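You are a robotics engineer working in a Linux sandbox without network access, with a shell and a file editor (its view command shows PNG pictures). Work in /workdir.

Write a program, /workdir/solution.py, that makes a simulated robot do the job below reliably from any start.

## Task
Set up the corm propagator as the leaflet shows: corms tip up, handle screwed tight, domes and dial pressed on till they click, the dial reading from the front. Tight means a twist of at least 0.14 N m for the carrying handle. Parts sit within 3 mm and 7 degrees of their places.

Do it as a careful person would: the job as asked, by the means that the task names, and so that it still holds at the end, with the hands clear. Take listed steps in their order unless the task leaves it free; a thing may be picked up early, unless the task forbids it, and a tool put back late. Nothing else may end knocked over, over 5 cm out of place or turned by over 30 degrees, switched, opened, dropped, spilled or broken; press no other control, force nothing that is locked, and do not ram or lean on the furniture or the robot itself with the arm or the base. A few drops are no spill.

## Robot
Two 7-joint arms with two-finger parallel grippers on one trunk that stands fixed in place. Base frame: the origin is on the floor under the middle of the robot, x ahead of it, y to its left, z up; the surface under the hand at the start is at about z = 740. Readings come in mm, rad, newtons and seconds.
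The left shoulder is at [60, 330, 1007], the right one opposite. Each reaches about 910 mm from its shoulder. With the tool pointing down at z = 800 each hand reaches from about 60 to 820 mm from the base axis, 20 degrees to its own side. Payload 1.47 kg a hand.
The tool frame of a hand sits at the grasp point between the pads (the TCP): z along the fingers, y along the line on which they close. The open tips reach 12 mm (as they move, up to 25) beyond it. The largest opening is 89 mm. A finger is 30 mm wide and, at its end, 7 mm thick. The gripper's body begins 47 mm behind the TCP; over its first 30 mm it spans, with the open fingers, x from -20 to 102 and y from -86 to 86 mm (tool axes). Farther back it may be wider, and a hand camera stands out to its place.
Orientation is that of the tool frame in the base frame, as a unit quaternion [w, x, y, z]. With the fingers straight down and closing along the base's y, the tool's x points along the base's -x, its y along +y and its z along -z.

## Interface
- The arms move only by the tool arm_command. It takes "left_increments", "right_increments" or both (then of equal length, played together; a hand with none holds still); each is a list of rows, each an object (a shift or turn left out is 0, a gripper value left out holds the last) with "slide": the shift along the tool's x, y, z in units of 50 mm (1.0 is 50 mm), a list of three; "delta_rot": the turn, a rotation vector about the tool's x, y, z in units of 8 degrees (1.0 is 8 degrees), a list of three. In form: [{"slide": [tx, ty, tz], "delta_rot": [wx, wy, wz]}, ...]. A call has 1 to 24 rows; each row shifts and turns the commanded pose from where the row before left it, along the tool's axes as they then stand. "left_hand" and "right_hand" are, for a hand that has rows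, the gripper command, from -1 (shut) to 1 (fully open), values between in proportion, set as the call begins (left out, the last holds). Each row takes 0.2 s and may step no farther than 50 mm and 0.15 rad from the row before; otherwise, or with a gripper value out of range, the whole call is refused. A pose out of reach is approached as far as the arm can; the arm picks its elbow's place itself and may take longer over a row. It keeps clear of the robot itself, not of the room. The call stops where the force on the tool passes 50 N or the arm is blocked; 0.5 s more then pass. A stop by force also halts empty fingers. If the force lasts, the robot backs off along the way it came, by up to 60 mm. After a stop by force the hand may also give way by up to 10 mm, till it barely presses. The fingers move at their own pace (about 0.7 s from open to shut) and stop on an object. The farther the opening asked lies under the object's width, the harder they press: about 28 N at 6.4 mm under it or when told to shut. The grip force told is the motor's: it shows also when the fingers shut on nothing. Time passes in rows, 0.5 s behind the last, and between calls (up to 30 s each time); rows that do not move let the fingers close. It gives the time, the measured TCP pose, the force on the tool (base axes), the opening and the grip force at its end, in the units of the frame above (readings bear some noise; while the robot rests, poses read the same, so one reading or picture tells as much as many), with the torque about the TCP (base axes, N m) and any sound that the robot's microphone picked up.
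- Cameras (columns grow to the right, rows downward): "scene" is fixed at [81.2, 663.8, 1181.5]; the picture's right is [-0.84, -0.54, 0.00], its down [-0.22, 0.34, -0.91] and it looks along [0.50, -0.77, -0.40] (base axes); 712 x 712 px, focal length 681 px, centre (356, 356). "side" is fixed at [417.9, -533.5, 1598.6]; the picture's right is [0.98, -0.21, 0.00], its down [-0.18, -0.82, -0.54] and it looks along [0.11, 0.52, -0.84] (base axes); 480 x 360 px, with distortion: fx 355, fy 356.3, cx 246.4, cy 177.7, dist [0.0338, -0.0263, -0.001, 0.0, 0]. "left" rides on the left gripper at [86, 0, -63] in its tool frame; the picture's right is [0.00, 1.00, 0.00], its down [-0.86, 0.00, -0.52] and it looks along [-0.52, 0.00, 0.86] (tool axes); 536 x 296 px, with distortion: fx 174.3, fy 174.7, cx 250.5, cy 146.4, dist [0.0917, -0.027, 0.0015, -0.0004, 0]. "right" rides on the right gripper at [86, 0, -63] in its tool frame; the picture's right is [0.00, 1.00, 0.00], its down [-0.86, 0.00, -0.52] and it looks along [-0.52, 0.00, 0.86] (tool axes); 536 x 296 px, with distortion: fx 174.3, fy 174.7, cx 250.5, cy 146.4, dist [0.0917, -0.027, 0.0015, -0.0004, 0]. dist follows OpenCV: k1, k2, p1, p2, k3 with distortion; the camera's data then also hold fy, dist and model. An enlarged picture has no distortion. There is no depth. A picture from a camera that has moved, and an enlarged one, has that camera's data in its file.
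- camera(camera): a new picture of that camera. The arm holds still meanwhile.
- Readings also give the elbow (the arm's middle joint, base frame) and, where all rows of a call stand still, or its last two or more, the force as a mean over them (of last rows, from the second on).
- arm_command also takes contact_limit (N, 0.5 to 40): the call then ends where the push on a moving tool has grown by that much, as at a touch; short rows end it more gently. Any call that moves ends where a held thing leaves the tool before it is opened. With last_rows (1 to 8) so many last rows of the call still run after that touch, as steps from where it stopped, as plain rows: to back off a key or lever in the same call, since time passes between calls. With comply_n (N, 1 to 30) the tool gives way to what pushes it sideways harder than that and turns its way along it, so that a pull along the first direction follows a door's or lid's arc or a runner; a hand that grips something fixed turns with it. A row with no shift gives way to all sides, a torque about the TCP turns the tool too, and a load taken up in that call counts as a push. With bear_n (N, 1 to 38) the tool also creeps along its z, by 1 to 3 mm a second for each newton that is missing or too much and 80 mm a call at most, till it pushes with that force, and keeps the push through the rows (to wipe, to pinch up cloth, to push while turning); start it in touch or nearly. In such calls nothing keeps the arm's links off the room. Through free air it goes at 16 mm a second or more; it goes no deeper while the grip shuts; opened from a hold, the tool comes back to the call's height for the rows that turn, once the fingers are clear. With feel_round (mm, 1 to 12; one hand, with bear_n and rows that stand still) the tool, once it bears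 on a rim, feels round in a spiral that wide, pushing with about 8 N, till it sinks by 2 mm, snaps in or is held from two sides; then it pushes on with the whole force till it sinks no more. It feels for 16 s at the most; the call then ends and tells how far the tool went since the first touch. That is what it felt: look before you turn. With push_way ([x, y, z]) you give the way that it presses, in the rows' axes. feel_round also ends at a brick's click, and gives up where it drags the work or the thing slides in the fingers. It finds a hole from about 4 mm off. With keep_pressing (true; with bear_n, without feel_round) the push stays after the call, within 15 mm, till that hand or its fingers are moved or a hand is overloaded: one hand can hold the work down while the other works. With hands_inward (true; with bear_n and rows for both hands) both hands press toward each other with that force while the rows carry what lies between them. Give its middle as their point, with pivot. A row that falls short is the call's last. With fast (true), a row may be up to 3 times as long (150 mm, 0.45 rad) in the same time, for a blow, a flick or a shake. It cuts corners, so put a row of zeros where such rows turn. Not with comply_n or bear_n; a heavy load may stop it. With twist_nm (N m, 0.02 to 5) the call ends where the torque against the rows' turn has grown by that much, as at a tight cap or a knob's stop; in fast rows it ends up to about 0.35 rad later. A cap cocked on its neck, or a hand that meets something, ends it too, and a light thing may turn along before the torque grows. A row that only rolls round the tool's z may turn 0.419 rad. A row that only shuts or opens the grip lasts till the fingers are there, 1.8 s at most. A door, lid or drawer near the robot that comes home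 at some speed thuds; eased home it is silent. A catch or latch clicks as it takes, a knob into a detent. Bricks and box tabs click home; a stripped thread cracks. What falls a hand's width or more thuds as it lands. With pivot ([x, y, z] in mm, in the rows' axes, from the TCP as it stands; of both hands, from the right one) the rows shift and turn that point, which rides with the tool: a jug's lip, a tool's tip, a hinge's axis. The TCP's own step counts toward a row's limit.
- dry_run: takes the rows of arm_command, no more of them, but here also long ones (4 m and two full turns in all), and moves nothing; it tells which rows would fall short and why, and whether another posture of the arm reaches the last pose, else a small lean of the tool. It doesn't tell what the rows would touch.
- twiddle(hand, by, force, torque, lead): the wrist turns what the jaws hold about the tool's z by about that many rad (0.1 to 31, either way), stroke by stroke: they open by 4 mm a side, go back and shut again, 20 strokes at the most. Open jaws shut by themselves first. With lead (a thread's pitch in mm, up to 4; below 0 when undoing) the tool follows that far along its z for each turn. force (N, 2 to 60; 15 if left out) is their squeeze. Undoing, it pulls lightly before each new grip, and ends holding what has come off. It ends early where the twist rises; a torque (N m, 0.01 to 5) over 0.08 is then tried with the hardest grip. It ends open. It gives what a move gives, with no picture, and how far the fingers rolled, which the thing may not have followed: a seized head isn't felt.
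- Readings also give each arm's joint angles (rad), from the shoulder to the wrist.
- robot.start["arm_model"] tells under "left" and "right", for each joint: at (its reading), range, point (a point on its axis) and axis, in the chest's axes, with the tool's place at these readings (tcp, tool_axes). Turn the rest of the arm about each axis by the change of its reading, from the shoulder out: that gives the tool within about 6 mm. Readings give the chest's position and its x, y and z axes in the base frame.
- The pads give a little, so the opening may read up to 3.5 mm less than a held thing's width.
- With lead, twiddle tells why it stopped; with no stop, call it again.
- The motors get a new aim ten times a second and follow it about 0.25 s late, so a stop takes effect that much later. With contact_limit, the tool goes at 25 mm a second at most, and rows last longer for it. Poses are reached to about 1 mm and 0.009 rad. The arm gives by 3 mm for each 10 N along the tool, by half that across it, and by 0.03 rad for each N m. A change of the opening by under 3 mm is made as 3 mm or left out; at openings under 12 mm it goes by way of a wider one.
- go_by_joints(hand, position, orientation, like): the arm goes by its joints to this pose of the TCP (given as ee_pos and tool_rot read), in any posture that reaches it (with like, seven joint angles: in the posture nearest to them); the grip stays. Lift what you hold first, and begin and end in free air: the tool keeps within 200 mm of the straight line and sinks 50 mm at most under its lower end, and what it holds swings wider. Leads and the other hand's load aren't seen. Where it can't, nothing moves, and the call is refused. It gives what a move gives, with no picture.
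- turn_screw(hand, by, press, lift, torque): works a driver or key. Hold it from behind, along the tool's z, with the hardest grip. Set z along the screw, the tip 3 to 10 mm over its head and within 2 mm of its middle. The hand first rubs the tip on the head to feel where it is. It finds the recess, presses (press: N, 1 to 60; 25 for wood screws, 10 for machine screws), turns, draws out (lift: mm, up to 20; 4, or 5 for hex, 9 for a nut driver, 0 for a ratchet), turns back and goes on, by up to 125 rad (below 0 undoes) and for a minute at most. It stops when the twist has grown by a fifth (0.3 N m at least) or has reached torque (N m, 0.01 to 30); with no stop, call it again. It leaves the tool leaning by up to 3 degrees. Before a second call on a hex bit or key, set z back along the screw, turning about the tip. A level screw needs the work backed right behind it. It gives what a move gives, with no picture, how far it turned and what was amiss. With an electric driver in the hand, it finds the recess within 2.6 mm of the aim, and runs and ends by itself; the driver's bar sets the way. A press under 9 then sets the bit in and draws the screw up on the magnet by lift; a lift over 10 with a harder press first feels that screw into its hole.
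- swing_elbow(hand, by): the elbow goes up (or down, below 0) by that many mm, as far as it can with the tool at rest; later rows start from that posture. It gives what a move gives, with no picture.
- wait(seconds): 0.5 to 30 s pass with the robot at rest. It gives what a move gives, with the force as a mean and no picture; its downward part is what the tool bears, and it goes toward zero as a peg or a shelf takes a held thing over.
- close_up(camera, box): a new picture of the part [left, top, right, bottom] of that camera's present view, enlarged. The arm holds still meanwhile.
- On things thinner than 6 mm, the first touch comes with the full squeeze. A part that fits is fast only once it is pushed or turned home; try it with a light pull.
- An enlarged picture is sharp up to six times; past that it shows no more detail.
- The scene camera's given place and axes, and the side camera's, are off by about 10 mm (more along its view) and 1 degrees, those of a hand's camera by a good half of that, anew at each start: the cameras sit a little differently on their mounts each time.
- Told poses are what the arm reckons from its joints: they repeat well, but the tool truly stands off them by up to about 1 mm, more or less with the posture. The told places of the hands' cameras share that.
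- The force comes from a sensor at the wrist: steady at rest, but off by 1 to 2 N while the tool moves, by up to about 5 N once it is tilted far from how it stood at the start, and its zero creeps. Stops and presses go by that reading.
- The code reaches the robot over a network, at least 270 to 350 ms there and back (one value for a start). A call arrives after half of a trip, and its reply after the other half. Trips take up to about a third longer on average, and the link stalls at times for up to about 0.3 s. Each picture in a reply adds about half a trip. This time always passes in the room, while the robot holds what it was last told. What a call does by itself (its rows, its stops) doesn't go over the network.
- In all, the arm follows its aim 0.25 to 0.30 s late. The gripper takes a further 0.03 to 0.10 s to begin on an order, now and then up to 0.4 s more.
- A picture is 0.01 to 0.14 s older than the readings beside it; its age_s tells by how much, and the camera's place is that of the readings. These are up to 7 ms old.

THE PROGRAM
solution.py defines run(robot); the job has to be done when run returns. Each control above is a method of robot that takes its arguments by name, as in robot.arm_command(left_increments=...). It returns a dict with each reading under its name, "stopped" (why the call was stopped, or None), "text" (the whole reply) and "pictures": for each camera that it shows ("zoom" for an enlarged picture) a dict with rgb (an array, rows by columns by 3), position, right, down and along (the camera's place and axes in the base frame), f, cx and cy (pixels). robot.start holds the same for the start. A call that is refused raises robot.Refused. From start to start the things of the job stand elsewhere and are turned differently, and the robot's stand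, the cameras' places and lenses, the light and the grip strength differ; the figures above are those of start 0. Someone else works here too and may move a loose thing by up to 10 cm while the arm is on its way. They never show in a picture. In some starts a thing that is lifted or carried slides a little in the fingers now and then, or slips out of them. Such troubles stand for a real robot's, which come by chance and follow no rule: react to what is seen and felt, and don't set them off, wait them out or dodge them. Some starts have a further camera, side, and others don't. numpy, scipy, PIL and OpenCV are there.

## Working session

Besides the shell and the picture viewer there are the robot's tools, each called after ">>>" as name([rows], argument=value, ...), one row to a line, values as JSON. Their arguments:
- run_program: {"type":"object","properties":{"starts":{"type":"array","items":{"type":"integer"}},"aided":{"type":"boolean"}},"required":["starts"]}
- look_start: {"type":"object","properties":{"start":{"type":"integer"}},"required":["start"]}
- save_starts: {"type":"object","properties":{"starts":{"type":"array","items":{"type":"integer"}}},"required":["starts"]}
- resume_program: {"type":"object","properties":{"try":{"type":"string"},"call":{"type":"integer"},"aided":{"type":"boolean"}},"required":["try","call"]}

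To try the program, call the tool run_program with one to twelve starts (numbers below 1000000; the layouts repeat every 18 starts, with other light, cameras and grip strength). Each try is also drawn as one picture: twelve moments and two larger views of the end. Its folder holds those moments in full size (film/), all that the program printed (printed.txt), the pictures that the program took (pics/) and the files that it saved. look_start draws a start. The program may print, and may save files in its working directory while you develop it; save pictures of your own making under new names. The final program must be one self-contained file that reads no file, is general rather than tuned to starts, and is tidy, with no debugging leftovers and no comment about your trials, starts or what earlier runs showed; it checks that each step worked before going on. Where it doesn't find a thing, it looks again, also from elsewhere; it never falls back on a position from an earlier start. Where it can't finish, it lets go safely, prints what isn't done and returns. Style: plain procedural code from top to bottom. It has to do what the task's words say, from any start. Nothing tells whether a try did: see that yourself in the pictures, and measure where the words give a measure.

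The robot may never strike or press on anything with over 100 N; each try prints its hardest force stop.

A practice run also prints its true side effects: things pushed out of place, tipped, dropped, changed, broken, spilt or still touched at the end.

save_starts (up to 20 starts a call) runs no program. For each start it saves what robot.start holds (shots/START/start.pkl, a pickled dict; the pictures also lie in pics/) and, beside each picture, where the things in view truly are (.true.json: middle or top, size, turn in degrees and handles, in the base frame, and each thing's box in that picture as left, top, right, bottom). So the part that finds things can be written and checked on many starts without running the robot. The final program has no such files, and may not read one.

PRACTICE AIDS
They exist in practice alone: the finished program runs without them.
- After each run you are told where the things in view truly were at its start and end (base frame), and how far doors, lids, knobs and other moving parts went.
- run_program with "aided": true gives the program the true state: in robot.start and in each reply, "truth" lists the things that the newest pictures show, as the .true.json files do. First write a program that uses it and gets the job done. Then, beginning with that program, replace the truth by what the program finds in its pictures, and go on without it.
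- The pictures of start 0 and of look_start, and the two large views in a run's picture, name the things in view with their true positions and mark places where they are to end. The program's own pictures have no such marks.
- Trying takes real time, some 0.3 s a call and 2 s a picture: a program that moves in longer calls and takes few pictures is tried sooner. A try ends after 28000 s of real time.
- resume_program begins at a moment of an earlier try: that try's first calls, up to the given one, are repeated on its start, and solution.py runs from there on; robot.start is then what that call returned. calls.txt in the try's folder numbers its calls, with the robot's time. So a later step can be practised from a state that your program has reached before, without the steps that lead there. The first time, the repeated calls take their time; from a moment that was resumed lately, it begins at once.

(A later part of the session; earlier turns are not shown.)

```bash
cd /workdir; ls; wc -l p*.py dbg.py; cat mk.sh mkx.sh pl.sh pr.sh
```

```text
__pycache__
bak1
bak2
bak3
c0L.npy
c0R.npy
cp.py
dbg.py
dev.py
ed.py
fitbase.py
fitfing.py
geo.py
lib0.py
lib1.py
log.txt
mk.sh
mkx.sh
mont.py
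p1_shapes.py
p2_fit.py
p2b_find.py
p2c_stray.py
p3_move.py
p4_plan.py
p5_look.py
p6_base.py
p7_parts.py
p7b_recover.py
p8_run.py
pics
pl.sh
pr.sh
runs
sheet.py
shots
solution.py
start0
sv.py
t1.py
t2.py
t3.py
t4.py
t5.py
t6.py
t7.py
t7.sh
t8.py
t9.py
tv.py
v
vis0.py
x0.py
x1.py
x10.py
x11.py
x12.py
x2.py
x20.py
x21.py
x3.py
x4.py
x5.py
x6.py
x7.py
x8.py
x9.py
xlib.py
  263 p1_shapes.py
  132 p2_fit.py
  102 p2b_find.py
  101 p2c_stray.py
  162 p3_move.py
  168 p4_plan.py
  139 p5_look.py
   93 p6_base.py
  270 p7_parts.py
  199 p7b_recover.py
  129 p8_run.py
   73 dbg.py
 1831 total
cat p1_shapes.py p2_fit.py p2b_find.py p2c_stray.py dbg.py p3_move.py p4_plan.py p5_look.py p6_base.py p7_parts.py p7b_recover.py p8_run.py > solution.py; echo "RESUME = '$1'" >> solution.py; python3 -m py_compile solution.py
cat p1_shapes.py p2_fit.py p2b_find.py p2c_stray.py dbg.py p3_move.py p4_plan.py p5_look.py p6_base.py p7_parts.py p7b_recover.py p8_run.py $1 > solution.py; echo "RESUME = '$2'" >> solution.py; echo "$3" >> solution.py; python3 -m py_compile solution.py
grep -E "FORCED|LOST|PUT BACK|^wide \[|^close |stray plan|bumped|taken over|^put down|regrip|RETRY|DONE.*False|SWING REF|SLID|Stopped|Not done" runs/$1/log.txt | sed -e 's/ e \[[^]]*\]//' -e 's/ T \[[^]]*\]//' -e 's/j3,7.*//' -e 's/np.float64//g' -e "s/'//g" -e 's/spin: [-0-9.]*, //' -e 's/spare: [0-9]*, //' -e 's/^\(wide \[([^)]*)\).*/\1/' -e 's/yaw [-0-9.]* //g' -e 's/{p: [^]]*\], //' -e 's/ p: [^]]*\],//' -e 's/gap: [0-9.]*, //' -e 's/skew: [0-9.]*, //' -e 's/goal_yaw: [-0-9.]*, //' -e 's/\.0,/,/g' | grep -v FORCED | awk '/^RETRY/{r++;next} {if(r)print "RETRY x" r; r=0; print}' | head -${3:-50} | cut -c1-${2:-150}
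grep -v -E "   travel|CHECKPOINT" runs/$1/log.txt | sed -e 's/j3,7.*stopped in row \([0-9]*\) ([a-z]* hand): \(.\{20\}\)[^[]*/ STOP\1 \2 /' -e 's/ T \[[^]]*\]//' -e 's/j3,7 [-0-9.]* [-0-9.]*//' -e 's/e \[0.0, 0.0, 0.0\]//' -e 's/np.float64//g' | cut -c1-180
```

```bash
cd /workdir; cat p1_shapes.py p2_fit.py
```

```text
import numpy as np
import cv2
from scipy import ndimage
from scipy.spatial.transform import Rotation as Rot

UP = np.array([0.0, 0.0, 1.0])
SIDE = {"left": 1, "right": -1}
OTHER = {"left": "right", "right": "left"}
OPEN = 88.8
TABLE = 740.0
HIGH = 980.0
# What is known of the table and of the arms.
STATE = {"edge": np.inf, "leaflet": 870, "base": None, "trays": {}, "loose": {}, "stands": [], "seated": []}
ARMS = {"left": {}, "right": {}}

# ---------------------------------------------------------------- shapes
# All sizes are in mm. A thing's origin is the middle of its foot; that of the base lies under
# its stud, with x to the right and y to the back. Round parts are given as (height, radius).
PROFILES = {
    "cup": [(0, 19.5), (36, 23.5)],
    "corm": [(0, 6), (4, 8), (19, 8), (25, 5.8), (27, 3), (34, 0.6)],
    "dome": [(0, 26.8), (5.4, 26.8), (5.5, 23.5), (36.3, 22), (39.8, 19), (40, 7), (50.5, 7), (52, 5.8)],
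    "dial": [(0, 17), (16, 17), (17.3, 15.5)],
    "handle": [(0, 7.5), (13.5, 7.5), (18, 4.75), (93, 4.75), (96, 15), (110.5, 15), (114.7, 11)],
}
CORNERS = [(-1, -1), (1, -1), (-1, 1), (1, 1)]
PLATE = 16.0
RINGS = [np.array([45.0 * i, 42.0 * j, PLATE]) for i, j in CORNERS]
SLOTS = [np.array([100.0 * i, 42.0 * j, PLATE]) for i, j in CORNERS]
DIAL_RING = np.array([0.0, -90.0, PLATE])
TRAY = (144.0, 123.0)


def turn(degrees):
    c, s = np.cos(np.radians(degrees)), np.sin(np.radians(degrees))
    return np.array([[c, -s, 0], [s, c, 0], [0, 0, 1.0]])


def unit(v):
    return v / (np.linalg.norm(v, axis=-1, keepdims=True) + 1e-12)


def wrap(degrees):
    return (degrees + 180) % 360 - 180


def yaw_of(R):
    return np.degrees(np.arctan2(R[1, 0], R[0, 0]))


def lean_of(R):
    return np.degrees(np.arccos(np.clip(R[2, 2], -1, 1)))


def to_world(frame, P):
    return np.asarray(P, float) @ frame["R"].T + frame["p"]


def to_local(frame, P):
    return (np.asarray(P, float) - frame["p"]) @ frame["R"]


def placed(frame, thing):
    """A thing that is given in a frame, as it stands in the world."""
    return dict(thing, p=to_world(frame, thing["p"]), R=frame["R"] @ thing["R"])


def relative(frame, thing):
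    return dict(thing, p=to_local(frame, thing["p"]), R=frame["R"].T @ thing["R"])


def tip_z(gap):
    """How far the fingertips reach beyond the TCP at this opening."""
    return np.sqrt(55.0 ** 2 - (35.5 - (OPEN - gap) / 2) ** 2) - 30.0


def box_distance(P, middle, half):
    d = np.abs(P - middle) - half
    return np.linalg.norm(np.maximum(d, 0), axis=-1) + np.minimum(d.max(-1), 0)


def round_distance(P, profile):
    z, r = np.array(profile, float).T
    side = np.hypot(P[..., 0], P[..., 1]) - np.interp(P[..., 2], z, r)
    d = np.stack([side, np.maximum(z[0] - P[..., 2], P[..., 2] - z[-1])], -1)
    return np.linalg.norm(np.maximum(d, 0), axis=-1) + np.minimum(d.max(-1), 0)


def hand_boxes(gap):
    """The gripper as boxes (middle, half sizes) in the tool frame."""
    tip, y = tip_z(gap), gap / 2
    knuckle = 51 + 0.42 * gap
    boxes = [((0, 0, -62), (24, 50, 15)), ((0, 0, -150), (37, 50, 73)),
             ((-44, 0, -99), (12, 18, 20)), ((90, 0, -80), (16, 13, 18)), ((56, 0, -108), (22, 6, 18))]
    for s in (-1, 1):
        boxes += [((0, s * (y + 3.5), tip - 20), (16, 3.5, 20)),
                  ((0, s * (y + 10), tip - 27), (10, 3.5, 17)),
                  ((0, s * (y + 10), tip - 50), (15, 11, 10)),
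                  ((0, s * (y + knuckle) / 2, tip - 66), (8, (knuckle - y) / 2, 16))]
    return [(np.array(m, float), np.array(h, float)) for m, h in boxes]


def distance(thing, P):
    """Rough signed distance of world points from a thing."""
    Q, kind = to_local(thing, P), thing["kind"]
    if kind == "hand":
        parts = [box_distance(Q, m, h) for m, h in hand_boxes(thing["gap"])]
    elif kind == "tray":
        hollow = box_distance(Q, (0, 0, 54), (TRAY[0] - 4, TRAY[1] - 4, 50))
        parts = [np.maximum(box_distance(Q, (0, 0, 7.5), TRAY + (7.5,)), -hollow)]
    elif kind == "label":
        parts = [box_distance(Q, (0, 0, 13), (6, 1.5, 13)), box_distance(Q, (0, 0, 38), (16, 1.5, 12))]
    elif kind == "block":
        parts = [np.maximum(box_distance(Q, (0, 0, 8), (12.25, 7.65, 8)), -box_distance(Q, (0, 0, 8), (6.5, 2, 20)))]
    elif kind == "cup":
        parts = [np.maximum(round_distance(Q, PROFILES[kind]), -round_distance(Q, [(25, 8.9), (60, 8.9)]))]
    elif kind == "collar":
        parts = [np.maximum(round_distance(Q, [(0, 15), (8, 15)]), 9 - np.hypot(Q[..., 0], Q[..., 1]))]
    elif kind == "base":
        parts = [box_distance(Q, (0, -15, 8), (120, 97.5, 8)), round_distance(Q, [(16, 4), (26.5, 4), (28, 2.7)])]
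        parts += [box_distance(Q, s + (0, 0, 8), (10.2, 5.6, 8)) for s in SLOTS]
        for c, inner, outer, top in [(c, 22.5, 25.5, 11) for c in RINGS] + [(DIAL_RING, 18.2, 20.5, 6)]:
            wall = round_distance(Q - c, [(0, outer), (top, outer)])
            parts.append(np.maximum(wall, inner - np.hypot(Q[..., 0] - c[0], Q[..., 1] - c[1])))
    else:
        parts = [round_distance(Q, PROFILES[kind])]
    return np.min(parts, axis=0)


# An outline is an array of edge samples: point, direction of the edge, way to its brighter side.
def circle(middle, radius, bright=0, count=48):
    a = np.arange(count) * 2 * np.pi / count
    out = np.c_[np.cos(a), np.sin(a), 0 * a]
    return np.c_[np.add(middle, radius * out), np.cross(UP, out), out * bright]


def line(a, b, bright=(0, 0, 0), step=2.0):
    a, b = np.array(a, float), np.array(b, float)
    count = max(2, int(np.linalg.norm(b - a) / step))
    s = (np.arange(count)[:, None] + 0.5) / count
    return np.c_[a + s * (b - a), np.tile(unit(b - a), (count, 1)), np.tile(bright, (count, 1))]


def rectangle(middle, hx, hy, bright=0, cut=1.0, step=2.0):
    sides = []
    for s in (-1, 1):
        sides.append(line((cut - hx, s * hy, 0), (hx - cut, s * hy, 0), (0, s * bright, 0), step))
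        sides.append(line((s * hx, cut - hy, 0), (s * hx, hy - cut, 0), (s * bright, 0, 0), step))
    sides = np.vstack(sides)
    sides[:, :3] += middle
    return sides


def flanks(eye, low, high, step=2.0):
    """The two silhouette lines of a cone between two (height, radius) pairs."""
    (z0, r0), (z1, r1) = low, high
    ratio = (r0 + (r1 - r0) * (eye[2] - z0) / (z1 - z0)) / max(np.hypot(eye[0], eye[1]), 1e-6)
    if abs(ratio) > 0.9:
        return np.zeros((0, 9))
    lines = []
    for s in (-1, 1):
        a = np.arctan2(eye[1], eye[0]) + s * np.arccos(ratio)
        out = np.array([np.cos(a), np.sin(a), 0])
        lines.append(line(r0 * out + z0 * UP, r1 * out + z1 * UP, step=step))
    return np.vstack(lines)


def outline(thing, eye):
    """The edges of a thing in its own frame, for an eye at that place."""
    kind = thing["kind"]
    if kind == "hand":
        tip, y, edges = tip_z(thing["gap"]), thing["gap"] / 2, []
        for s in (-1, 1):
            edges += [line((15.3, s * (y + 7.2), tip - 13), (15.3, s * (y + 7.2), tip - 3), (0, s, 0), 1),
                      line((15.3, s * (y + 2.5), tip - 1.5), (15.3, s * (y + 6), tip - 1.5), UP, 0.4),
                      line((-12, s * y, tip - 0.7), (12, s * y, tip - 0.7), UP),
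                      line((-15, s * y, tip - 25), (-15, s * y, tip - 6), (-1, 0, 0))]
    elif kind == "tray":
        edges = [rectangle(15 * UP, *TRAY, cut=15, step=8)]
    elif kind == "block":
        edges = [rectangle(16 * UP, 12.25, 7.65, step=0.7)]
    elif kind == "collar":
        edges = [circle(8 * UP, 15)]
    elif kind == "base":
        edges = [circle(DIAL_RING + 6 * UP, 20.5, -1), circle(DIAL_RING + 5.3 * UP, 17.4, 1)]
        if thing.get("rough"):
            edges += [rectangle((0, -15, 15), 120, 97.5, cut=8, step=3)]
        for ring, slot in zip(RINGS, SLOTS):
            edges += [circle(ring + 11 * UP, 25.5, -1), circle(ring + 9.8 * UP, 21.25, 1),
                      rectangle(slot + 16.1 * UP, 10.25, 5.6, -1), rectangle(slot + 14.7 * UP, 6.5, 1.87, 1)]
    elif kind == "label":
        edges = []
        for y in (-1.5, 1.5):
            edges += [line((-15, y, 50), (15, y, 50))]
            for s in (-1, 1):
                edges += [line((s * 16, y, 27), (s * 16, y, 49)), line((s * 7, y, 26), (s * 15, y, 26)),
                          line((s * 6, y, 1), (s * 6, y, 25)), line((s * 0.5, y, 0), (s * 5.5, y, 0))]
        edges += [line((s * 16, -1, z), (s * 16, 1, z), step=0.5) for s in (-1, 1) for z in (26, 50)]
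        edges += [line((s * 6, -1, 0), (s * 6, 1, 0), step=0.5) for s in (-1, 1)]
    else:
        shape = PROFILES[kind]
        edges = [flanks(eye, a, b) for a, b in zip(shape, shape[1:]) if b[0] - a[0] > 3]
        rims = {"cup": [(0.8, 19.6, 0), (36, 23.45, 0), (34, 19.9, -1), (31, 8.9, 1)],
                "corm": [(4, 8, 0) if unit(eye)[2] > 0.6 else (0.4, 6.4, 0), (27, 3, 0)],
                "dome": [(5.4, 26.8, 0), (36.3, 22, 0), (40.3, 7, -1), (50.5, 7, -1)],
                "dial": [(0, 17, 0), (16, 16.9, 0), (17.3, 14.8, -1)],
                "handle": [(0, 7.5, 0), (96, 14.9, 0), (110.5, 14.9, 0), (114.7, 11, 0)]}[kind]
        edges += [circle(z * UP, r, bright, int(16 + 2 * r)) for z, r, bright in rims]
    return np.vstack(edges)


def disc(z, radius, count=8):
    return circle(z * UP, radius, count=count)[:, :3]


BRIM = rectangle(10 * UP, TRAY[0] - 14, TRAY[1] - 14, step=25)[:, :3]
PLAQUE = [(x, 0, z) for x in (-13, 0, 13) for z in (29, 47)]
SPROUT = [("green", True, disc(31, 0.7)), ("green", False, disc(31, 9))]
HOLDER = [("wood", True, [(x, y, 10) for x in (-9, 9) for y in (-4, 4)]), ("wood", False, [(-20, 0, 10), (20, 0, 10)])]
# Where a thing shows (or doesn't show) a colour.
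MARKS = {
    "brown tray": [("brown", True, BRIM)],
    "purple tray": [("purple", True, BRIM)],
    "base": [("pale", True, disc(16, 78, 16))],
    "cup": [("green", True, disc(35, 22, 12)), ("pale", True, disc(34, 15))],
    "dark corm": SPROUT + [("dark", True, disc(16, 4.5))],
    "pale corm": SPROUT + [("dark", False, disc(16, 4.5)), ("wood", True, disc(16, 4.5))],
    "dome": [("pale", True, disc(52, 3.5)), ("green", False, disc(36, 21)), ("wood", False, disc(38, 15))],
    "dial": [("pale", True, disc(17.3, 11.5)), ("pale", False, disc(17.3, 20))],
    "handle": [("wood", True, np.r_[disc(114, 7), disc(103, 9)])],
    "black label": HOLDER + [("dark", True, PLAQUE)],
    "white label": HOLDER + [("pale", True, PLAQUE)],
}
STRAY_MARKS = dict(MARKS, **{
    "cup": [("green", True, [(0, -22, 33), (0, 22, 33), (21, 0, 25), (20, 0, 12)])],
    "dome": [("pale", True, disc(47, 4))],
    "dial": [("pale", True, disc(17.3, 11.5)), ("wood", True, disc(15, 16.5))],
    "black label": [("dark", True, PLAQUE + [(0, 0, 5), (0, 0, 15)])],
    "white label": [("pale", True, PLAQUE + [(0, 0, 5), (0, 0, 15)])],
})
# Upright cylinders (x, y, top, radius) that a thing fits in.
COLUMNS = {
    "cup": [(0, 0, 36, 23.5)],
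    "corm": [(0, 0, 25, 8), (0, 0, 34, 3)],
    "dome": [(0, 0, 6, 27), (0, 0, 40, 23.5), (0, 0, 52, 7)],
    "dial": [(0, 0, 17.3, 17)],
    "handle": [(0, 0, 115, 15)],
    "label": [(x, 0, 50, 3) for x in range(-14, 15, 7)] + [(-5, 0, 16, 9), (5, 0, 16, 9)],
    "collar": [(0, 0, 8, 15)],
    "block": [(-5, 0, 16, 9), (5, 0, 16, 9)],
    "tray": [(x, y, 15, 3) for x, y, _ in rectangle(0, TRAY[0] - 3, TRAY[1] - 3, step=12)[:, :3]],
    "base": [(0, 0, 28, 4), (0, -90, 22, 20.5)] + [(x, y, 27, 25.5) for x, y, _ in RINGS]
            + [(x + shift, y, 32, 7.5) for x, y, _ in SLOTS for shift in (-5, 5)],
}
# What corms and labels stand in on their trays.
STANDS = {kind: [{"kind": stand, "p": np.zeros(3), "R": np.eye(3)}] for kind, stand in (("corm", "collar"), ("label", "block"))}
# How a thing is held: height of the fingertips over its foot, its width there, opening on the way to it.
GRIPS = {"handle": (92.5, 29.6, 48), "dial": (8.5, 33.6, 46), "cup": (22, 46.1, 62), "corm": (12.5, 15.7, 28),
         "dome": (42, 14.1, 28), "label": (34, 2.9, 16), "slot": (3, 11.2, 26)}
# How a lying part is held so that its top stays free for the other hand: where along it the pads' middle is,
# and how far the fingertips go past its axis, at least and at most.
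SIDE_GRIPS = {"handle": (70, 3.5, 8), "dial": (-8.5, 6, 12), "cup": (4, 6, 12), "corm": (-4.5, 3, 7),
              "dome": (24, 6, 12), "label": (7, 0, 3)}


# ---------------------------------------------------------------- pictures
def make_view(picture):
    left, _, right = np.linalg.svd(np.c_[picture["right"], picture["down"], picture["along"]])
    return {"p": np.array(picture["position"], float), "R": left @ right, "rgb": picture["rgb"],
            "f": picture["f"], "fy": picture.get("fy", picture["f"]), "cx": picture["cx"],
            "cy": picture["cy"], "dist": picture.get("dist", np.zeros(5)), "hands": [], "white": np.ones(3)}


def project(view, P):
    c = to_local(view, P)
    z = np.maximum(c[..., 2], 1.0)
    x, y = c[..., 0] / z, c[..., 1] / z
    if np.any(view["dist"]):
        k1, k2, p1, p2, k3 = view["dist"]
        r2 = np.minimum(x * x + y * y, 3.2)
        gain = 1 + r2 * (k1 + r2 * (k2 + r2 * k3))
        x, y = (x * gain + 2 * p1 * x * y + p2 * (r2 + 2 * x * x),
                y * gain + p1 * (r2 + 2 * y * y) + 2 * p2 * x * y)
    return np.stack([view["cx"] + view["f"] * x, view["cy"] + view["fy"] * y], -1)


def in_picture(view, uv, border=3):
    height, width = view["rgb"].shape[:2]
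    return (uv.min(-1) > border) & (uv[..., 0] < width - 1 - border) & (uv[..., 1] < height - 1 - border)


def hidden(view, P, things, margin, start=0.0):
    """Which points have one of the things between them and the camera."""
    steps = start + np.r_[np.arange(0, 12, 1.5), np.arange(12, 130, 4.0), np.arange(130, 300, 8.0)]
    way = view["p"] - P
    steps = np.minimum(steps, np.linalg.norm(way, axis=1)[:, None] - 45)
    ray = P[:, None] + unit(way)[:, None] * steps[..., None]
    result = np.zeros(len(P), bool)
    for thing in things:
        reach = {"base": 170, "hand": 130, "handle": 120}.get(thing["kind"], 60)
        near = np.linalg.norm(ray - thing["p"], axis=-1) < reach
        blocked = np.zeros(near.shape, bool)
        blocked[near] = distance(thing, ray[near]) < margin
        result |= blocked.any(1)
    return result


def visible_edges(view, thing, others, clip=True):
    if thing.get("parts"):
        whole = [dict(thing, parts=[])] + [placed(thing, part) for part in thing["parts"]]
        return np.vstack([visible_edges(view, one, [other for other in whole if other is not one] + list(others))
                          for one in whole])
    E = outline(thing, to_local(thing, view["p"]))
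    E = np.c_[to_world(thing, E[:, :3]), E[:, 3:6] @ thing["R"].T, E[:, 6:] @ thing["R"].T]
    E = E[in_picture(view, project(view, E[:, :3]))] if clip else E
    if thing["kind"] == "hand" or not len(E):
        return E
    keep = ~hidden(view, E[:, :3], view["hands"] + list(others), 0.8)
    if thing["kind"] == "dome":
        keep &= ~((to_local(thing, E[:, :3])[:, 2] > 40) & hidden(view, E[:, :3], [thing], -0.3, 1.5))
    elif thing["kind"] == "cup":
        inner = np.hypot(*to_local(thing, E[:, :3])[:, :2].T) < 20.4
        high = to_local(thing, E[:, :3])[:, 2] > 25
        ray = unit(to_local(thing, view["p"]) - to_local(thing, E[:, :3]))
        rise = (36 - to_local(thing, E[:, :3])[:, 2]) / np.maximum(ray[:, 2], 0.05)
        mouth = np.hypot(*(to_local(thing, E[:, :3]) + ray * rise[:, None])[:, :2].T)
        keep &= np.where(inner & high, mouth < 21.4, ~hidden(view, E[:, :3], [thing], -0.3, 1.5))
    elif thing["kind"] not in ("base", "tray"):
        keep &= ~hidden(view, E[:, :3], [thing], -0.2, 1.0)
    return E[keep]


def find_edges(view, E, reach):
    """The nearest clear edge in the picture across each sample: place, normal, weight, px per mm."""
    P = E[:, :3]
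    uv = project(view, P)
    along = unit(project(view, P + 0.2 * E[:, 3:6]) - uv)
    normal = np.c_[along[:, 1], -along[:, 0]]
    normal[((project(view, P + 0.2 * E[:, 6:]) - uv) * normal).sum(1) < 0] *= -1
    scale = view["f"] / to_local(view, P)[:, 2]
    span = np.maximum(reach * scale, 2.0)
    blur = max(0.7, np.median(span) / 10)
    image = cv2.GaussianBlur(view["rgb"].astype(np.float32), (0, 0), blur)
    ticks = np.linspace(-1, 1, 31)
    profile = 0
    for k in (-1.5, 0, 1.5):
        q = uv[:, None] + (ticks * span[:, None])[..., None] * normal[:, None] + k * along[:, None]
        q = q.astype(np.float32)
        profile = profile + cv2.remap(image, q[..., 0], q[..., 1], cv2.INTER_CUBIC,
                                      borderMode=cv2.BORDER_REPLICATE) / 3
    slope = (profile[:, 2:] - profile[:, :-2]) / (span[:, None, None] * 2 / 15) * 2.5 * np.hypot(blur, 1)
    step = np.where(E[:, 6:].any(1)[:, None], slope.mean(2), np.sqrt((slope ** 2).mean(2)))
    peak = (step[:, 1:-1] >= step[:, 2:]) & (step[:, 1:-1] >= step[:, :-2])
    score = peak * np.sqrt(np.maximum(step[:, 1:-1], 0)) * np.exp(-ticks[2:-2] ** 2)
    i, rows = score.argmax(1) + 1, np.arange(len(P))
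    a, b, c = step[rows, i - 1], step[rows, i], step[rows, i + 1]
    shift = (ticks[i + 1] + np.clip(0.5 * (a - c) / (a - 2 * b + c - 1e-9), -1, 1) / 15) * span
    found = uv + shift[:, None] * normal
    weight = np.clip((b - 3) / 10, 0, 1) * (score.max(1) > 0) * in_picture(view, found)
    return found, normal, weight, scale


def fit(thing, views, spread, reaches=(3, 2, 1.2, 0.8), others=(), axes=np.eye(3), pivot=None):
    """Moves a copy of the thing till its edges match the pictures. spread is the leeway along and
    about the axes, in mm and degrees. The copy's 'match' is the share of its edges that were found."""
    pivot = thing["p"] if pivot is None else pivot
    spread = np.r_[spread[:3], np.radians(spread[3:])]
    free = np.flatnonzero(spread)

    def posed(x):
        R = Rot.from_rotvec(axes @ (x * spread)[3:]).as_matrix()
        return dict(thing, p=pivot + R @ (thing["p"] - pivot) + axes @ (x * spread)[:3], R=R @ thing["R"])

    def misfit(x):
        moved = posed(x)
        return np.concatenate([((project(view, to_world(moved, P)) - found) * normal).sum(1) / scale
                               for view, P, found, normal, _, scale in seen])

    x, error, weight, scale = np.zeros(6), np.zeros(0), np.zeros(0), np.ones(0)
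    for reach in reaches:
        seen, moved = [], posed(x)
        for view in views:
            E = visible_edges(view, moved, others)
            if len(E):
                seen.append((view, to_local(moved, E[:, :3])) + find_edges(view, E, reach))
        if not seen:
            return dict(thing, match=0.0, count=0)
        weight, scale = (np.concatenate([s[k] for s in seen]) for k in (4, 5))
        for _ in range(4):
            error = misfit(x)
            J = np.array([(misfit(x + 1e-3 * np.eye(6)[k]) - error) / 1e-3 for k in free]).T.reshape(len(error), -1)
            w = weight / (1 + (error / (0.25 * reach)) ** 2) / 0.5 ** 2
            x[free] -= np.linalg.solve(J.T @ (J * w[:, None]) + np.eye(len(free)), J.T @ (w * error) + x[free])
    good = weight * (np.abs(misfit(x)) < np.maximum(0.5, 0.8 / scale))
    return dict(posed(x), match=float(good.mean()), count=len(good))
```

```bash
cd /workdir; cat p2b_find.py p2c_stray.py dbg.py
```

```text
# ---------------------------------------------------------------- finding things
def ramp(value, low, high):
    return np.clip((value - low) / (high - low), 0, 1)


def evidence(view, slack):
    """Pictures that tell how clear an edge of each of eight directions is within 'slack' pixels,
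    and how well each pixel fits a few colours."""
    rgb = cv2.GaussianBlur(view["rgb"].astype(np.float32), (0, 0), 0.8)
    image = cv2.GaussianBlur(np.log(rgb + 12), (0, 0), max(0.7, slack / 3))
    dv, du = np.gradient(image, axis=(0, 1))
    across = [np.sqrt(((du * np.cos(a) + dv * np.sin(a)) ** 2).mean(2)) for a in np.arange(8) * np.pi / 8]
    disc = cv2.getStructuringElement(cv2.MORPH_ELLIPSE, (2 * round(slack) + 1,) * 2)
    edges = []
    for k in range(8):
        clear = ramp((across[k] - 1.5 * across[k - 4]) * max(1.5, slack / 2), 0.01, 0.06).astype(np.float32)
        edges.append((cv2.dilate(clear, disc) + cv2.GaussianBlur(clear, (0, 0), slack / 2)) / 2)
    red, green, blue = np.moveaxis((rgb + 1) / view["white"], 2, 0)
    light = np.maximum(red, np.maximum(green, blue))
    light /= np.median(light)
    tint = np.stack([np.log(red / green), np.log(green / blue)], -1)
    colours = {"green": ramp(green / np.maximum(red, blue), 0.96, 1.12),
               "pale": ramp(np.linalg.norm(tint, axis=-1), 0.32, 0.2) * ramp(light, 0.7, 0.95),
               "dark": ramp(light, 0.75, 0.5),
               "wood": ramp(tint[..., 1], 0.08, 0.17) * ramp(tint[..., 0], -0.06, 0.03),
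               "brown": ramp(np.linalg.norm(tint - (0.15, 0.1), axis=-1), 0.14, 0.07),
               "purple": ramp(tint[..., 1], -0.15, -0.28)}
    return np.array(edges), colours


def sample(image, uv, layer=None):
    height, width = image.shape[-2:]
    u, v = np.rint(uv[..., 0]).astype(int), np.rint(uv[..., 1]).astype(int)
    inside = (u >= 0) & (v >= 0) & (u < width) & (v < height)
    u, v = u * inside, v * inside
    return (image[v, u] if layer is None else image[layer, v, u]) * inside


def edge_score(view, edges, P, directions):
    """How well each set of edge samples lies on edges of the picture."""
    uv = project(view, P)
    way = project(view, P + directions) - uv
    layer = np.rint(np.arctan2(-way[..., 0], way[..., 1]) * 8 / np.pi).astype(int) % 8
    return sample(edges, uv, layer).mean(1)


def search(view, name, middle, half, step, turns, count):
    """The best few places for a thing on a grid round 'middle', going by its edges and colours."""
    kind = name.split()[-1]
    edges, colours = evidence(view, max(1.0, 0.6 * step * view["f"] / np.linalg.norm(view["p"] - middle)))
    xs, ys = (np.arange(-h, h + 1, step) for h in half)
    grid = middle + np.stack(np.broadcast_arrays(xs[:, None], ys[None], 0.0), -1).reshape(-1, 3)
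    facing = np.zeros(len(grid))
    if kind in PROFILES:
        facing = np.angle(((grid - view["p"]) @ (1, 1j, 0)) / ((middle - view["p"]) @ (1, 1j, 0)))
    spin = Rot.from_rotvec(facing[:, None] * UP).as_matrix().transpose(0, 2, 1)
    scores = []
    for R in turns:
        thing = {"kind": kind, "p": middle, "R": R, "rough": True}
        E = visible_edges(dict(view, hands=[]), thing, [], clip=False)
        E = E[::max(1, len(E) // 70)]
        score = edge_score(view, edges, grid[:, None] + (E[:, :3] - middle) @ spin, E[:, 3:6] @ spin)
        for colour, wanted, P in MARKS[name]:
            share = sample(colours[colour], project(view, grid[:, None] + np.dot(P, R.T) @ spin)).mean(1)
            score *= 0.2 + 0.8 * (share if wanted else 1 - share)
        scores.append(score)
    best, which = np.max(scores, 0), np.argmax(scores, 0)
    found = []
    for _ in range(count):
        i = best.argmax()
        found.append({"name": name, "kind": kind, "p": grid[i], "R": turns[which[i]], "score": best[i]})
        best = best * (np.linalg.norm(grid - grid[i], axis=1) > 20)
    return found


def read_dial(view, dial):
    """The dial, turned as its red needle shows, unless an earlier look showed the needle more clearly.
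    The needle stands 46.5 degrees to the right of the face's top."""
    angles = np.arange(0, 360, 2.0)
    spokes = np.array([[turn(a) @ (r, 0, 17.4) for r in np.arange(3, 10.5, 0.5)] for a in angles])
    uv = project(view, to_world(dial, spokes))
    red, green, blue = (sample(view["rgb"][..., k], uv) / view["white"][k] + 1 for k in range(3))
    redness = np.log(2 * red / (green + blue)).mean(1)
    redness = np.maximum(redness - (np.median(redness) + redness.max()) / 2, 0)
    if redness.max() < dial.get("needle", 0):
        return dial
    needle = np.degrees(np.angle(redness @ np.exp(1j * np.radians(angles))))
    return dict(dial, R=dial["R"] @ turn(needle - 43.5), needle=redness.max())


def table_edge(view, tray):
    """The x of the table's front edge: the first clear change of colour before the tray."""
    front = to_world(tray, [(-TRAY[0], -TRAY[1], 0), (-TRAY[0], TRAY[1], 0)])[:, 0].min()
    xs = front - np.arange(10, 80.0)
    strip = np.stack(np.broadcast_arrays(xs[:, None], tray["p"][1] + np.arange(-100, 100, 4), TABLE), -1)
    uv = project(view, strip)
    colour = np.log(np.median([sample(view["rgb"][..., k], uv) for k in range(3)], 2) + 5.0)
    tint = ndimage.gaussian_filter1d(colour - colour.mean(0), 2, order=1)
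    change = np.linalg.norm(tint, axis=0) * in_picture(view, uv).all(1)
    return xs[change.argmax()] if change.max() > 0.012 else front - 20


# ---------------------------------------------------------------- finding a part that lies anyhow
RANDOM = np.random.default_rng(0)


def height(kind):
    return max(column[2] for column in COLUMNS[kind])


def middle_of(part):
    return to_world(part, height(part["kind"]) / 2 * UP)


def silhouettes(kind):
    """Sixty edge samples round a part's middle, as they show from each 15 degrees between its top and its foot."""
    part, table = {"kind": kind, "p": -height(kind) / 2 * UP, "R": np.eye(3)}, []
    for angle in np.radians(np.arange(7.5, 180, 15)):
        eye = (0, 300, 0) if kind == "label" else (300 * np.sin(angle), 0, 300 * np.cos(angle))
        E = visible_edges({"p": np.array(eye), "hands": []}, part, [], clip=False)
        table.append(E[np.linspace(0, len(E) - 1, 60).astype(int), :6])
    return np.array(table)


def likeness(view, clues, name, table, middles, turns):
    """How much the picture looks like the part in each of these poses."""
    kind, (edges, colours) = name.split()[-1], clues
    eye = unit(np.einsum("ni,nij->nj", view["p"] - middles, turns))
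    if kind != "label":
        turns = turns @ Rot.from_rotvec(np.arctan2(eye[:, 1], eye[:, 0])[:, None] * UP).as_matrix()
    E, back = table[(np.degrees(np.arccos(eye[:, 2])) / 15.01).astype(int)], turns.transpose(0, 2, 1)
    score = edge_score(view, edges, middles[:, None] + E[..., :3] @ back, E[..., 3:] @ back)
    for colour, wanted, P in STRAY_MARKS[name]:
        share = sample(colours[colour], project(view, middles[:, None] + (P - height(kind) / 2 * UP) @ back)).mean(1)
        score *= 0.2 + 0.8 * (share if wanted else 1 - share)
    return score * (0.3 + 0.7 * ramp(np.abs(eye[:, 1]), 0.1, 0.4) if kind == "label" else 1)


def shaken(middles, turns, shift, degrees):
    """The poses, each moved and turned a little at random."""
    jolt = Rot.from_rotvec(RANDOM.normal(size=middles.shape) * degrees, degrees=True).as_matrix()
    return middles + RANDOM.normal(size=middles.shape) * shift, jolt @ turns


def landings(kind, spot, reach, things):
    """Many poses in which a part may have come to rest within reach of a spot."""
    ticks = np.arange(-reach, reach, 4.0)
    floor = np.stack(np.broadcast_arrays(spot[0] + ticks[:, None], spot[1] + ticks, TABLE + 60), -1).reshape(-1, 3)
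    for _ in range(8):
        floor[:, 2] -= np.maximum(room(floor, things), 0)
    floor = np.repeat(floor, 24, 0)
    leans = RANDOM.choice([0, 30, 60, 90, 180], len(floor), p=[0.08, 0.15, 0.15, 0.6, 0.02])
    turns = Rot.from_euler("ZX", np.c_[RANDOM.uniform(0, 360, len(floor)), leans], degrees=True).as_matrix()
    floor, turns = shaken(floor, turns, (1, 1, 3), 5)
    return floor - (turns[:, 2] @ silhouettes(kind)[5, :, :3].T).min(1)[:, None] * UP, turns


def room(P, things):
    """How far each point is from the table, from the leaflet and from these things."""
    return np.min([P[..., 2] - TABLE, STATE["leaflet"] - P[..., 0]] + [distance(thing, P) for thing in things], 0)


def unexplained(view, slack, things):
    """The picture's evidence, with busy patterns and the edges that known things account for dimmed."""
    edges, colours = evidence(view, slack)
    edges = np.maximum(edges - cv2.GaussianBlur(edges.mean(0), (0, 0), 6 + 2 * slack), 0) * 1.2
    known = np.zeros(edges.shape, np.float32)
    for E in view.setdefault("known", [visible_edges(view, dict(thing, rough=True), []) for thing in things]):
        for P, way in zip(E[:, :3], E[:, 3:6]):
            a, b = project(view, [P - 2 * way, P + 2 * way])
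            layer = round(np.arctan2(a[0] - b[0], b[1] - a[1]) * 8 / np.pi) % 8
            cv2.line(known[layer], np.rint(a).astype(int), np.rint(b).astype(int), 0.6, int(2 * slack + 2))
    return edges * (1 - np.maximum(known, np.maximum(np.roll(known, 1, 0), np.roll(known, -1, 0)))), colours


def spot_stray(views, name, middles, turns, things, slacks):
    """Narrows many guesses at a part's pose down to the few that the pictures bear out, best first."""
    kind = name.split()[-1]
    table = silhouettes(kind)
    for slack in slacks:
        scores = []
        for view in views:
            clues = unexplained(view, max(1.0, slack * view["f"] / np.linalg.norm(view["p"] - middles.mean(0))), things)
            scores.append(np.concatenate([likeness(view, clues, name, table, middles[i:i + 5000], turns[i:i + 5000])
                                          for i in range(0, len(middles), 5000)]))
        score = np.sort(scores, 0)[-2:].prod(0) ** 0.5 * (0.5 + np.min(scores, 0))
        order = np.argsort(-score)[:4000]
        body = np.r_[table[5, ::5, :3], table[5, ::5, :3] * (-1, -1, 1), [(0, 0, 0)]]
        sunk = -room(middles[order, None] + body @ turns[order].transpose(0, 2, 1), things).min(1)
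        score[order] *= ramp(sunk, slack + 4, slack)
        order = order[np.argsort(-score[order])]
        cells = np.round(np.c_[middles[order] / 20, turns[order, :, 2]])
        best = order[np.sort(np.unique(cells, axis=0, return_index=True)[1])][:int(12 + 20 * slack)]
        scored = zip(middles[best], turns[best], score[best])
        middles, turns = shaken(np.repeat(middles[best], 250, 0), np.repeat(turns[best], 250, 0), 0.7 * slack, 3 * slack)
    found, spread = [], (3, 3, 3, 8, 8, 8 * (kind == "label"))
    for middle, R, score in scored:
        if len(found) < 6 and sum(np.linalg.norm(middle_of(other) - middle) < 20 for other in found) < 3:
            part = {"name": name, "kind": kind, "p": middle - R @ UP * height(kind) / 2, "R": R, "score": score}
            found.append(fit(part, views, spread, (2.5, 1.5, 1, 0.8), things, R, middle))
    return sorted(found, key=lambda part: -part["match"] ** 2 * part["score"])


import pickle, time
DBG = {"n": 0}
import builtins
def print(*a):
    with open("log.txt", "a") as f: builtins.print(*a, file=f)
def trace(r):
    press = [l for l in r["text"].split("\n") if "hardest press" in l or "heard" in l]
    with open("trace.txt", "a") as f:
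        builtins.print(r["time_s"], *[(h, r[h + "_ee_pos"], r[h + "_elbow"], r[h + "_joint angles"]) for h in ("left", "right")], press, file=f)
def overlay(view, things, k=1.5, others=None):
    im = cv2.resize(np.ascontiguousarray(view["rgb"][..., ::-1]), None, fx=k, fy=k, interpolation=cv2.INTER_CUBIC)
    for t in things:
        E = visible_edges(view, t, others if others is not None else [])
        for u in (project(view, E[:, :3]) if len(E) else []):
            cv2.circle(im, (int(((u[0] + .5) * k - .5) * 16), int(((u[1] + .5) * k - .5) * 16)), 16, (0, 0, 255), -1, cv2.LINE_AA, 4)
    return np.ascontiguousarray(im[::-1, ::-1])
def show(tag, view, things, others=None):
    DBG["n"] += 1
    im = overlay(view, things, others=others)
    cv2.putText(im, f"{DBG['n']} {tag} " + " ".join(f"{t.get('match', 0):.2f}" for t in things[:4]), (4, 18), 0, 0.6, (255, 255, 0), 2)
    cv2.imwrite(f"d{DBG['n']:03d}_{tag}.jpg", im, [1, 88])
    v = dict(view, rgb=cv2.imencode(".png", view["rgb"])[1])
    pickle.dump((v, things, others), open(f"d{DBG['n']:03d}_{tag}.pkl", "wb"))
def unshow(path):
    v, things, others = pickle.load(open(path, "rb"))
    v["rgb"] = cv2.imdecode(v["rgb"], 1)
    return v, things, others
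def fmt(t):
    return f"{t['kind']} {np.round(t['p'], 2).tolist()} yaw {yaw_of(t['R']):.2f} lean {lean_of(t['R']):.2f} match {t.get('match', 0):.2f}/{t.get('count', 0)}"
def st(h, tag=""):
    a = ARMS[h]; r = STATE["reply"]
    extra = [l for l in r["text"].split("\n") if not any(k in l for k in ("_ee_pos", "_tool_rot", "_ft_force", "_torque", "_finger_gap", "_gripper_force", "_joint a", "_elbow", "chest", "time_s", "mean force", "allow a turn"))]
    print("  ", tag, r["time_s"], a["p"].round(1).tolist(), "e", (a["p"] - a["aim"]).round(1).tolist(), "yaw %.1f" % a["yaw"], "F", a["force"].round(1).tolist(), "T", r[h + "_torque"], "gap", a["gap"], r[h + "_gripper_force"], "j3,7", a["joints"][2], a["joints"][6], (r["stopped"] or "")[:90], [e[:150] for e in extra if not e.startswith(("stops so far", "stopped in row"))])
def checkpoint(tag, **more):
    pickle.dump((ARMS, {k: v for k, v in STATE.items() if k not in ("robot", "reply")}, more), open(f"cp_{tag}.pkl", "wb")); print("CHECKPOINT", tag, STATE["reply"]["time_s"])
def restore(robot, path):
    import glob
    arms, state, more = pickle.load(open(glob.glob("/workdir/runs/" + path)[0], "rb"))
    for h in ARMS: ARMS[h].update(arms[h])
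    STATE.update(state); STATE["robot"] = robot
    for s in STATE["seated"]: s.setdefault("tries", 1)
    STATE["leaflet"] = max(tray["p"][0] for tray in STATE["trays"].values()) + TRAY[0] + 25
    note(robot.wait(seconds=0.5))
    return more
def true(thing):
    T = DBG.get("truth")
    if not T: return ""
    if isinstance(T, dict): T = T["things"]
    T = [t for t in T if t["name"].split()[-1] == thing["kind"]]
    if not T: return ""
    mid = thing["p"] + thing["R"][:, 2] * {"cup": 18, "corm": 17, "dome": 26, "label": 25, "dial": 8.6, "handle": 57.4}.get(thing["kind"], 0)
    t = min(T, key=lambda t: np.linalg.norm(np.array(t["centre"]) - mid))
    return "TRUE-EST %s yaw %s tilt %s" % ((np.array(t["centre"]) - mid).round(1).tolist(), t.get("yaw"), t.get("tilt"))
def things_true():
    T = DBG.get("truth") or []
    return T["things"] if isinstance(T, dict) else T
def dev_drop(hand, seat, yaw):
    i = len(STATE["seated"])
    if i not in globals().get("DROPS", []): return
    DROPS.remove(i); rng = np.random.default_rng([SEED, i])
    arm, kind = ARMS[hand], seat["kind"]
    hover = (45 if kind == "dome" else MOUTHS[kind][0] + 15) * UP
    held = arm["held"]; tilt = arm["tilt"]
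    p = to_world(STATE["base"], seat["p"]) + hover - orient(yaw, tilt) @ held["p"]
    yaw = wrist_yaw(hand, p, yaw)
    across = route(hand, np.r_[p, yaw, tilt], hand_points(arm["gap"], held))
    follow(hand, shaft(hand, arm["aim"], arm["yaw"], arm["tilt"], across[0, 2])[1:], step=25)
    k = len(across) - (rng.integers(3, 6) if rng.random() < 0.5 else rng.integers(3, max(4, len(across) - 2)))
    follow(hand, across[1:k], step=25)
    follow(hand, across[k:k + 3], gap=min(OPEN, arm["gap"] + 30), step=25)
    move(hand, gap=0); print("FORCED DROP")
```

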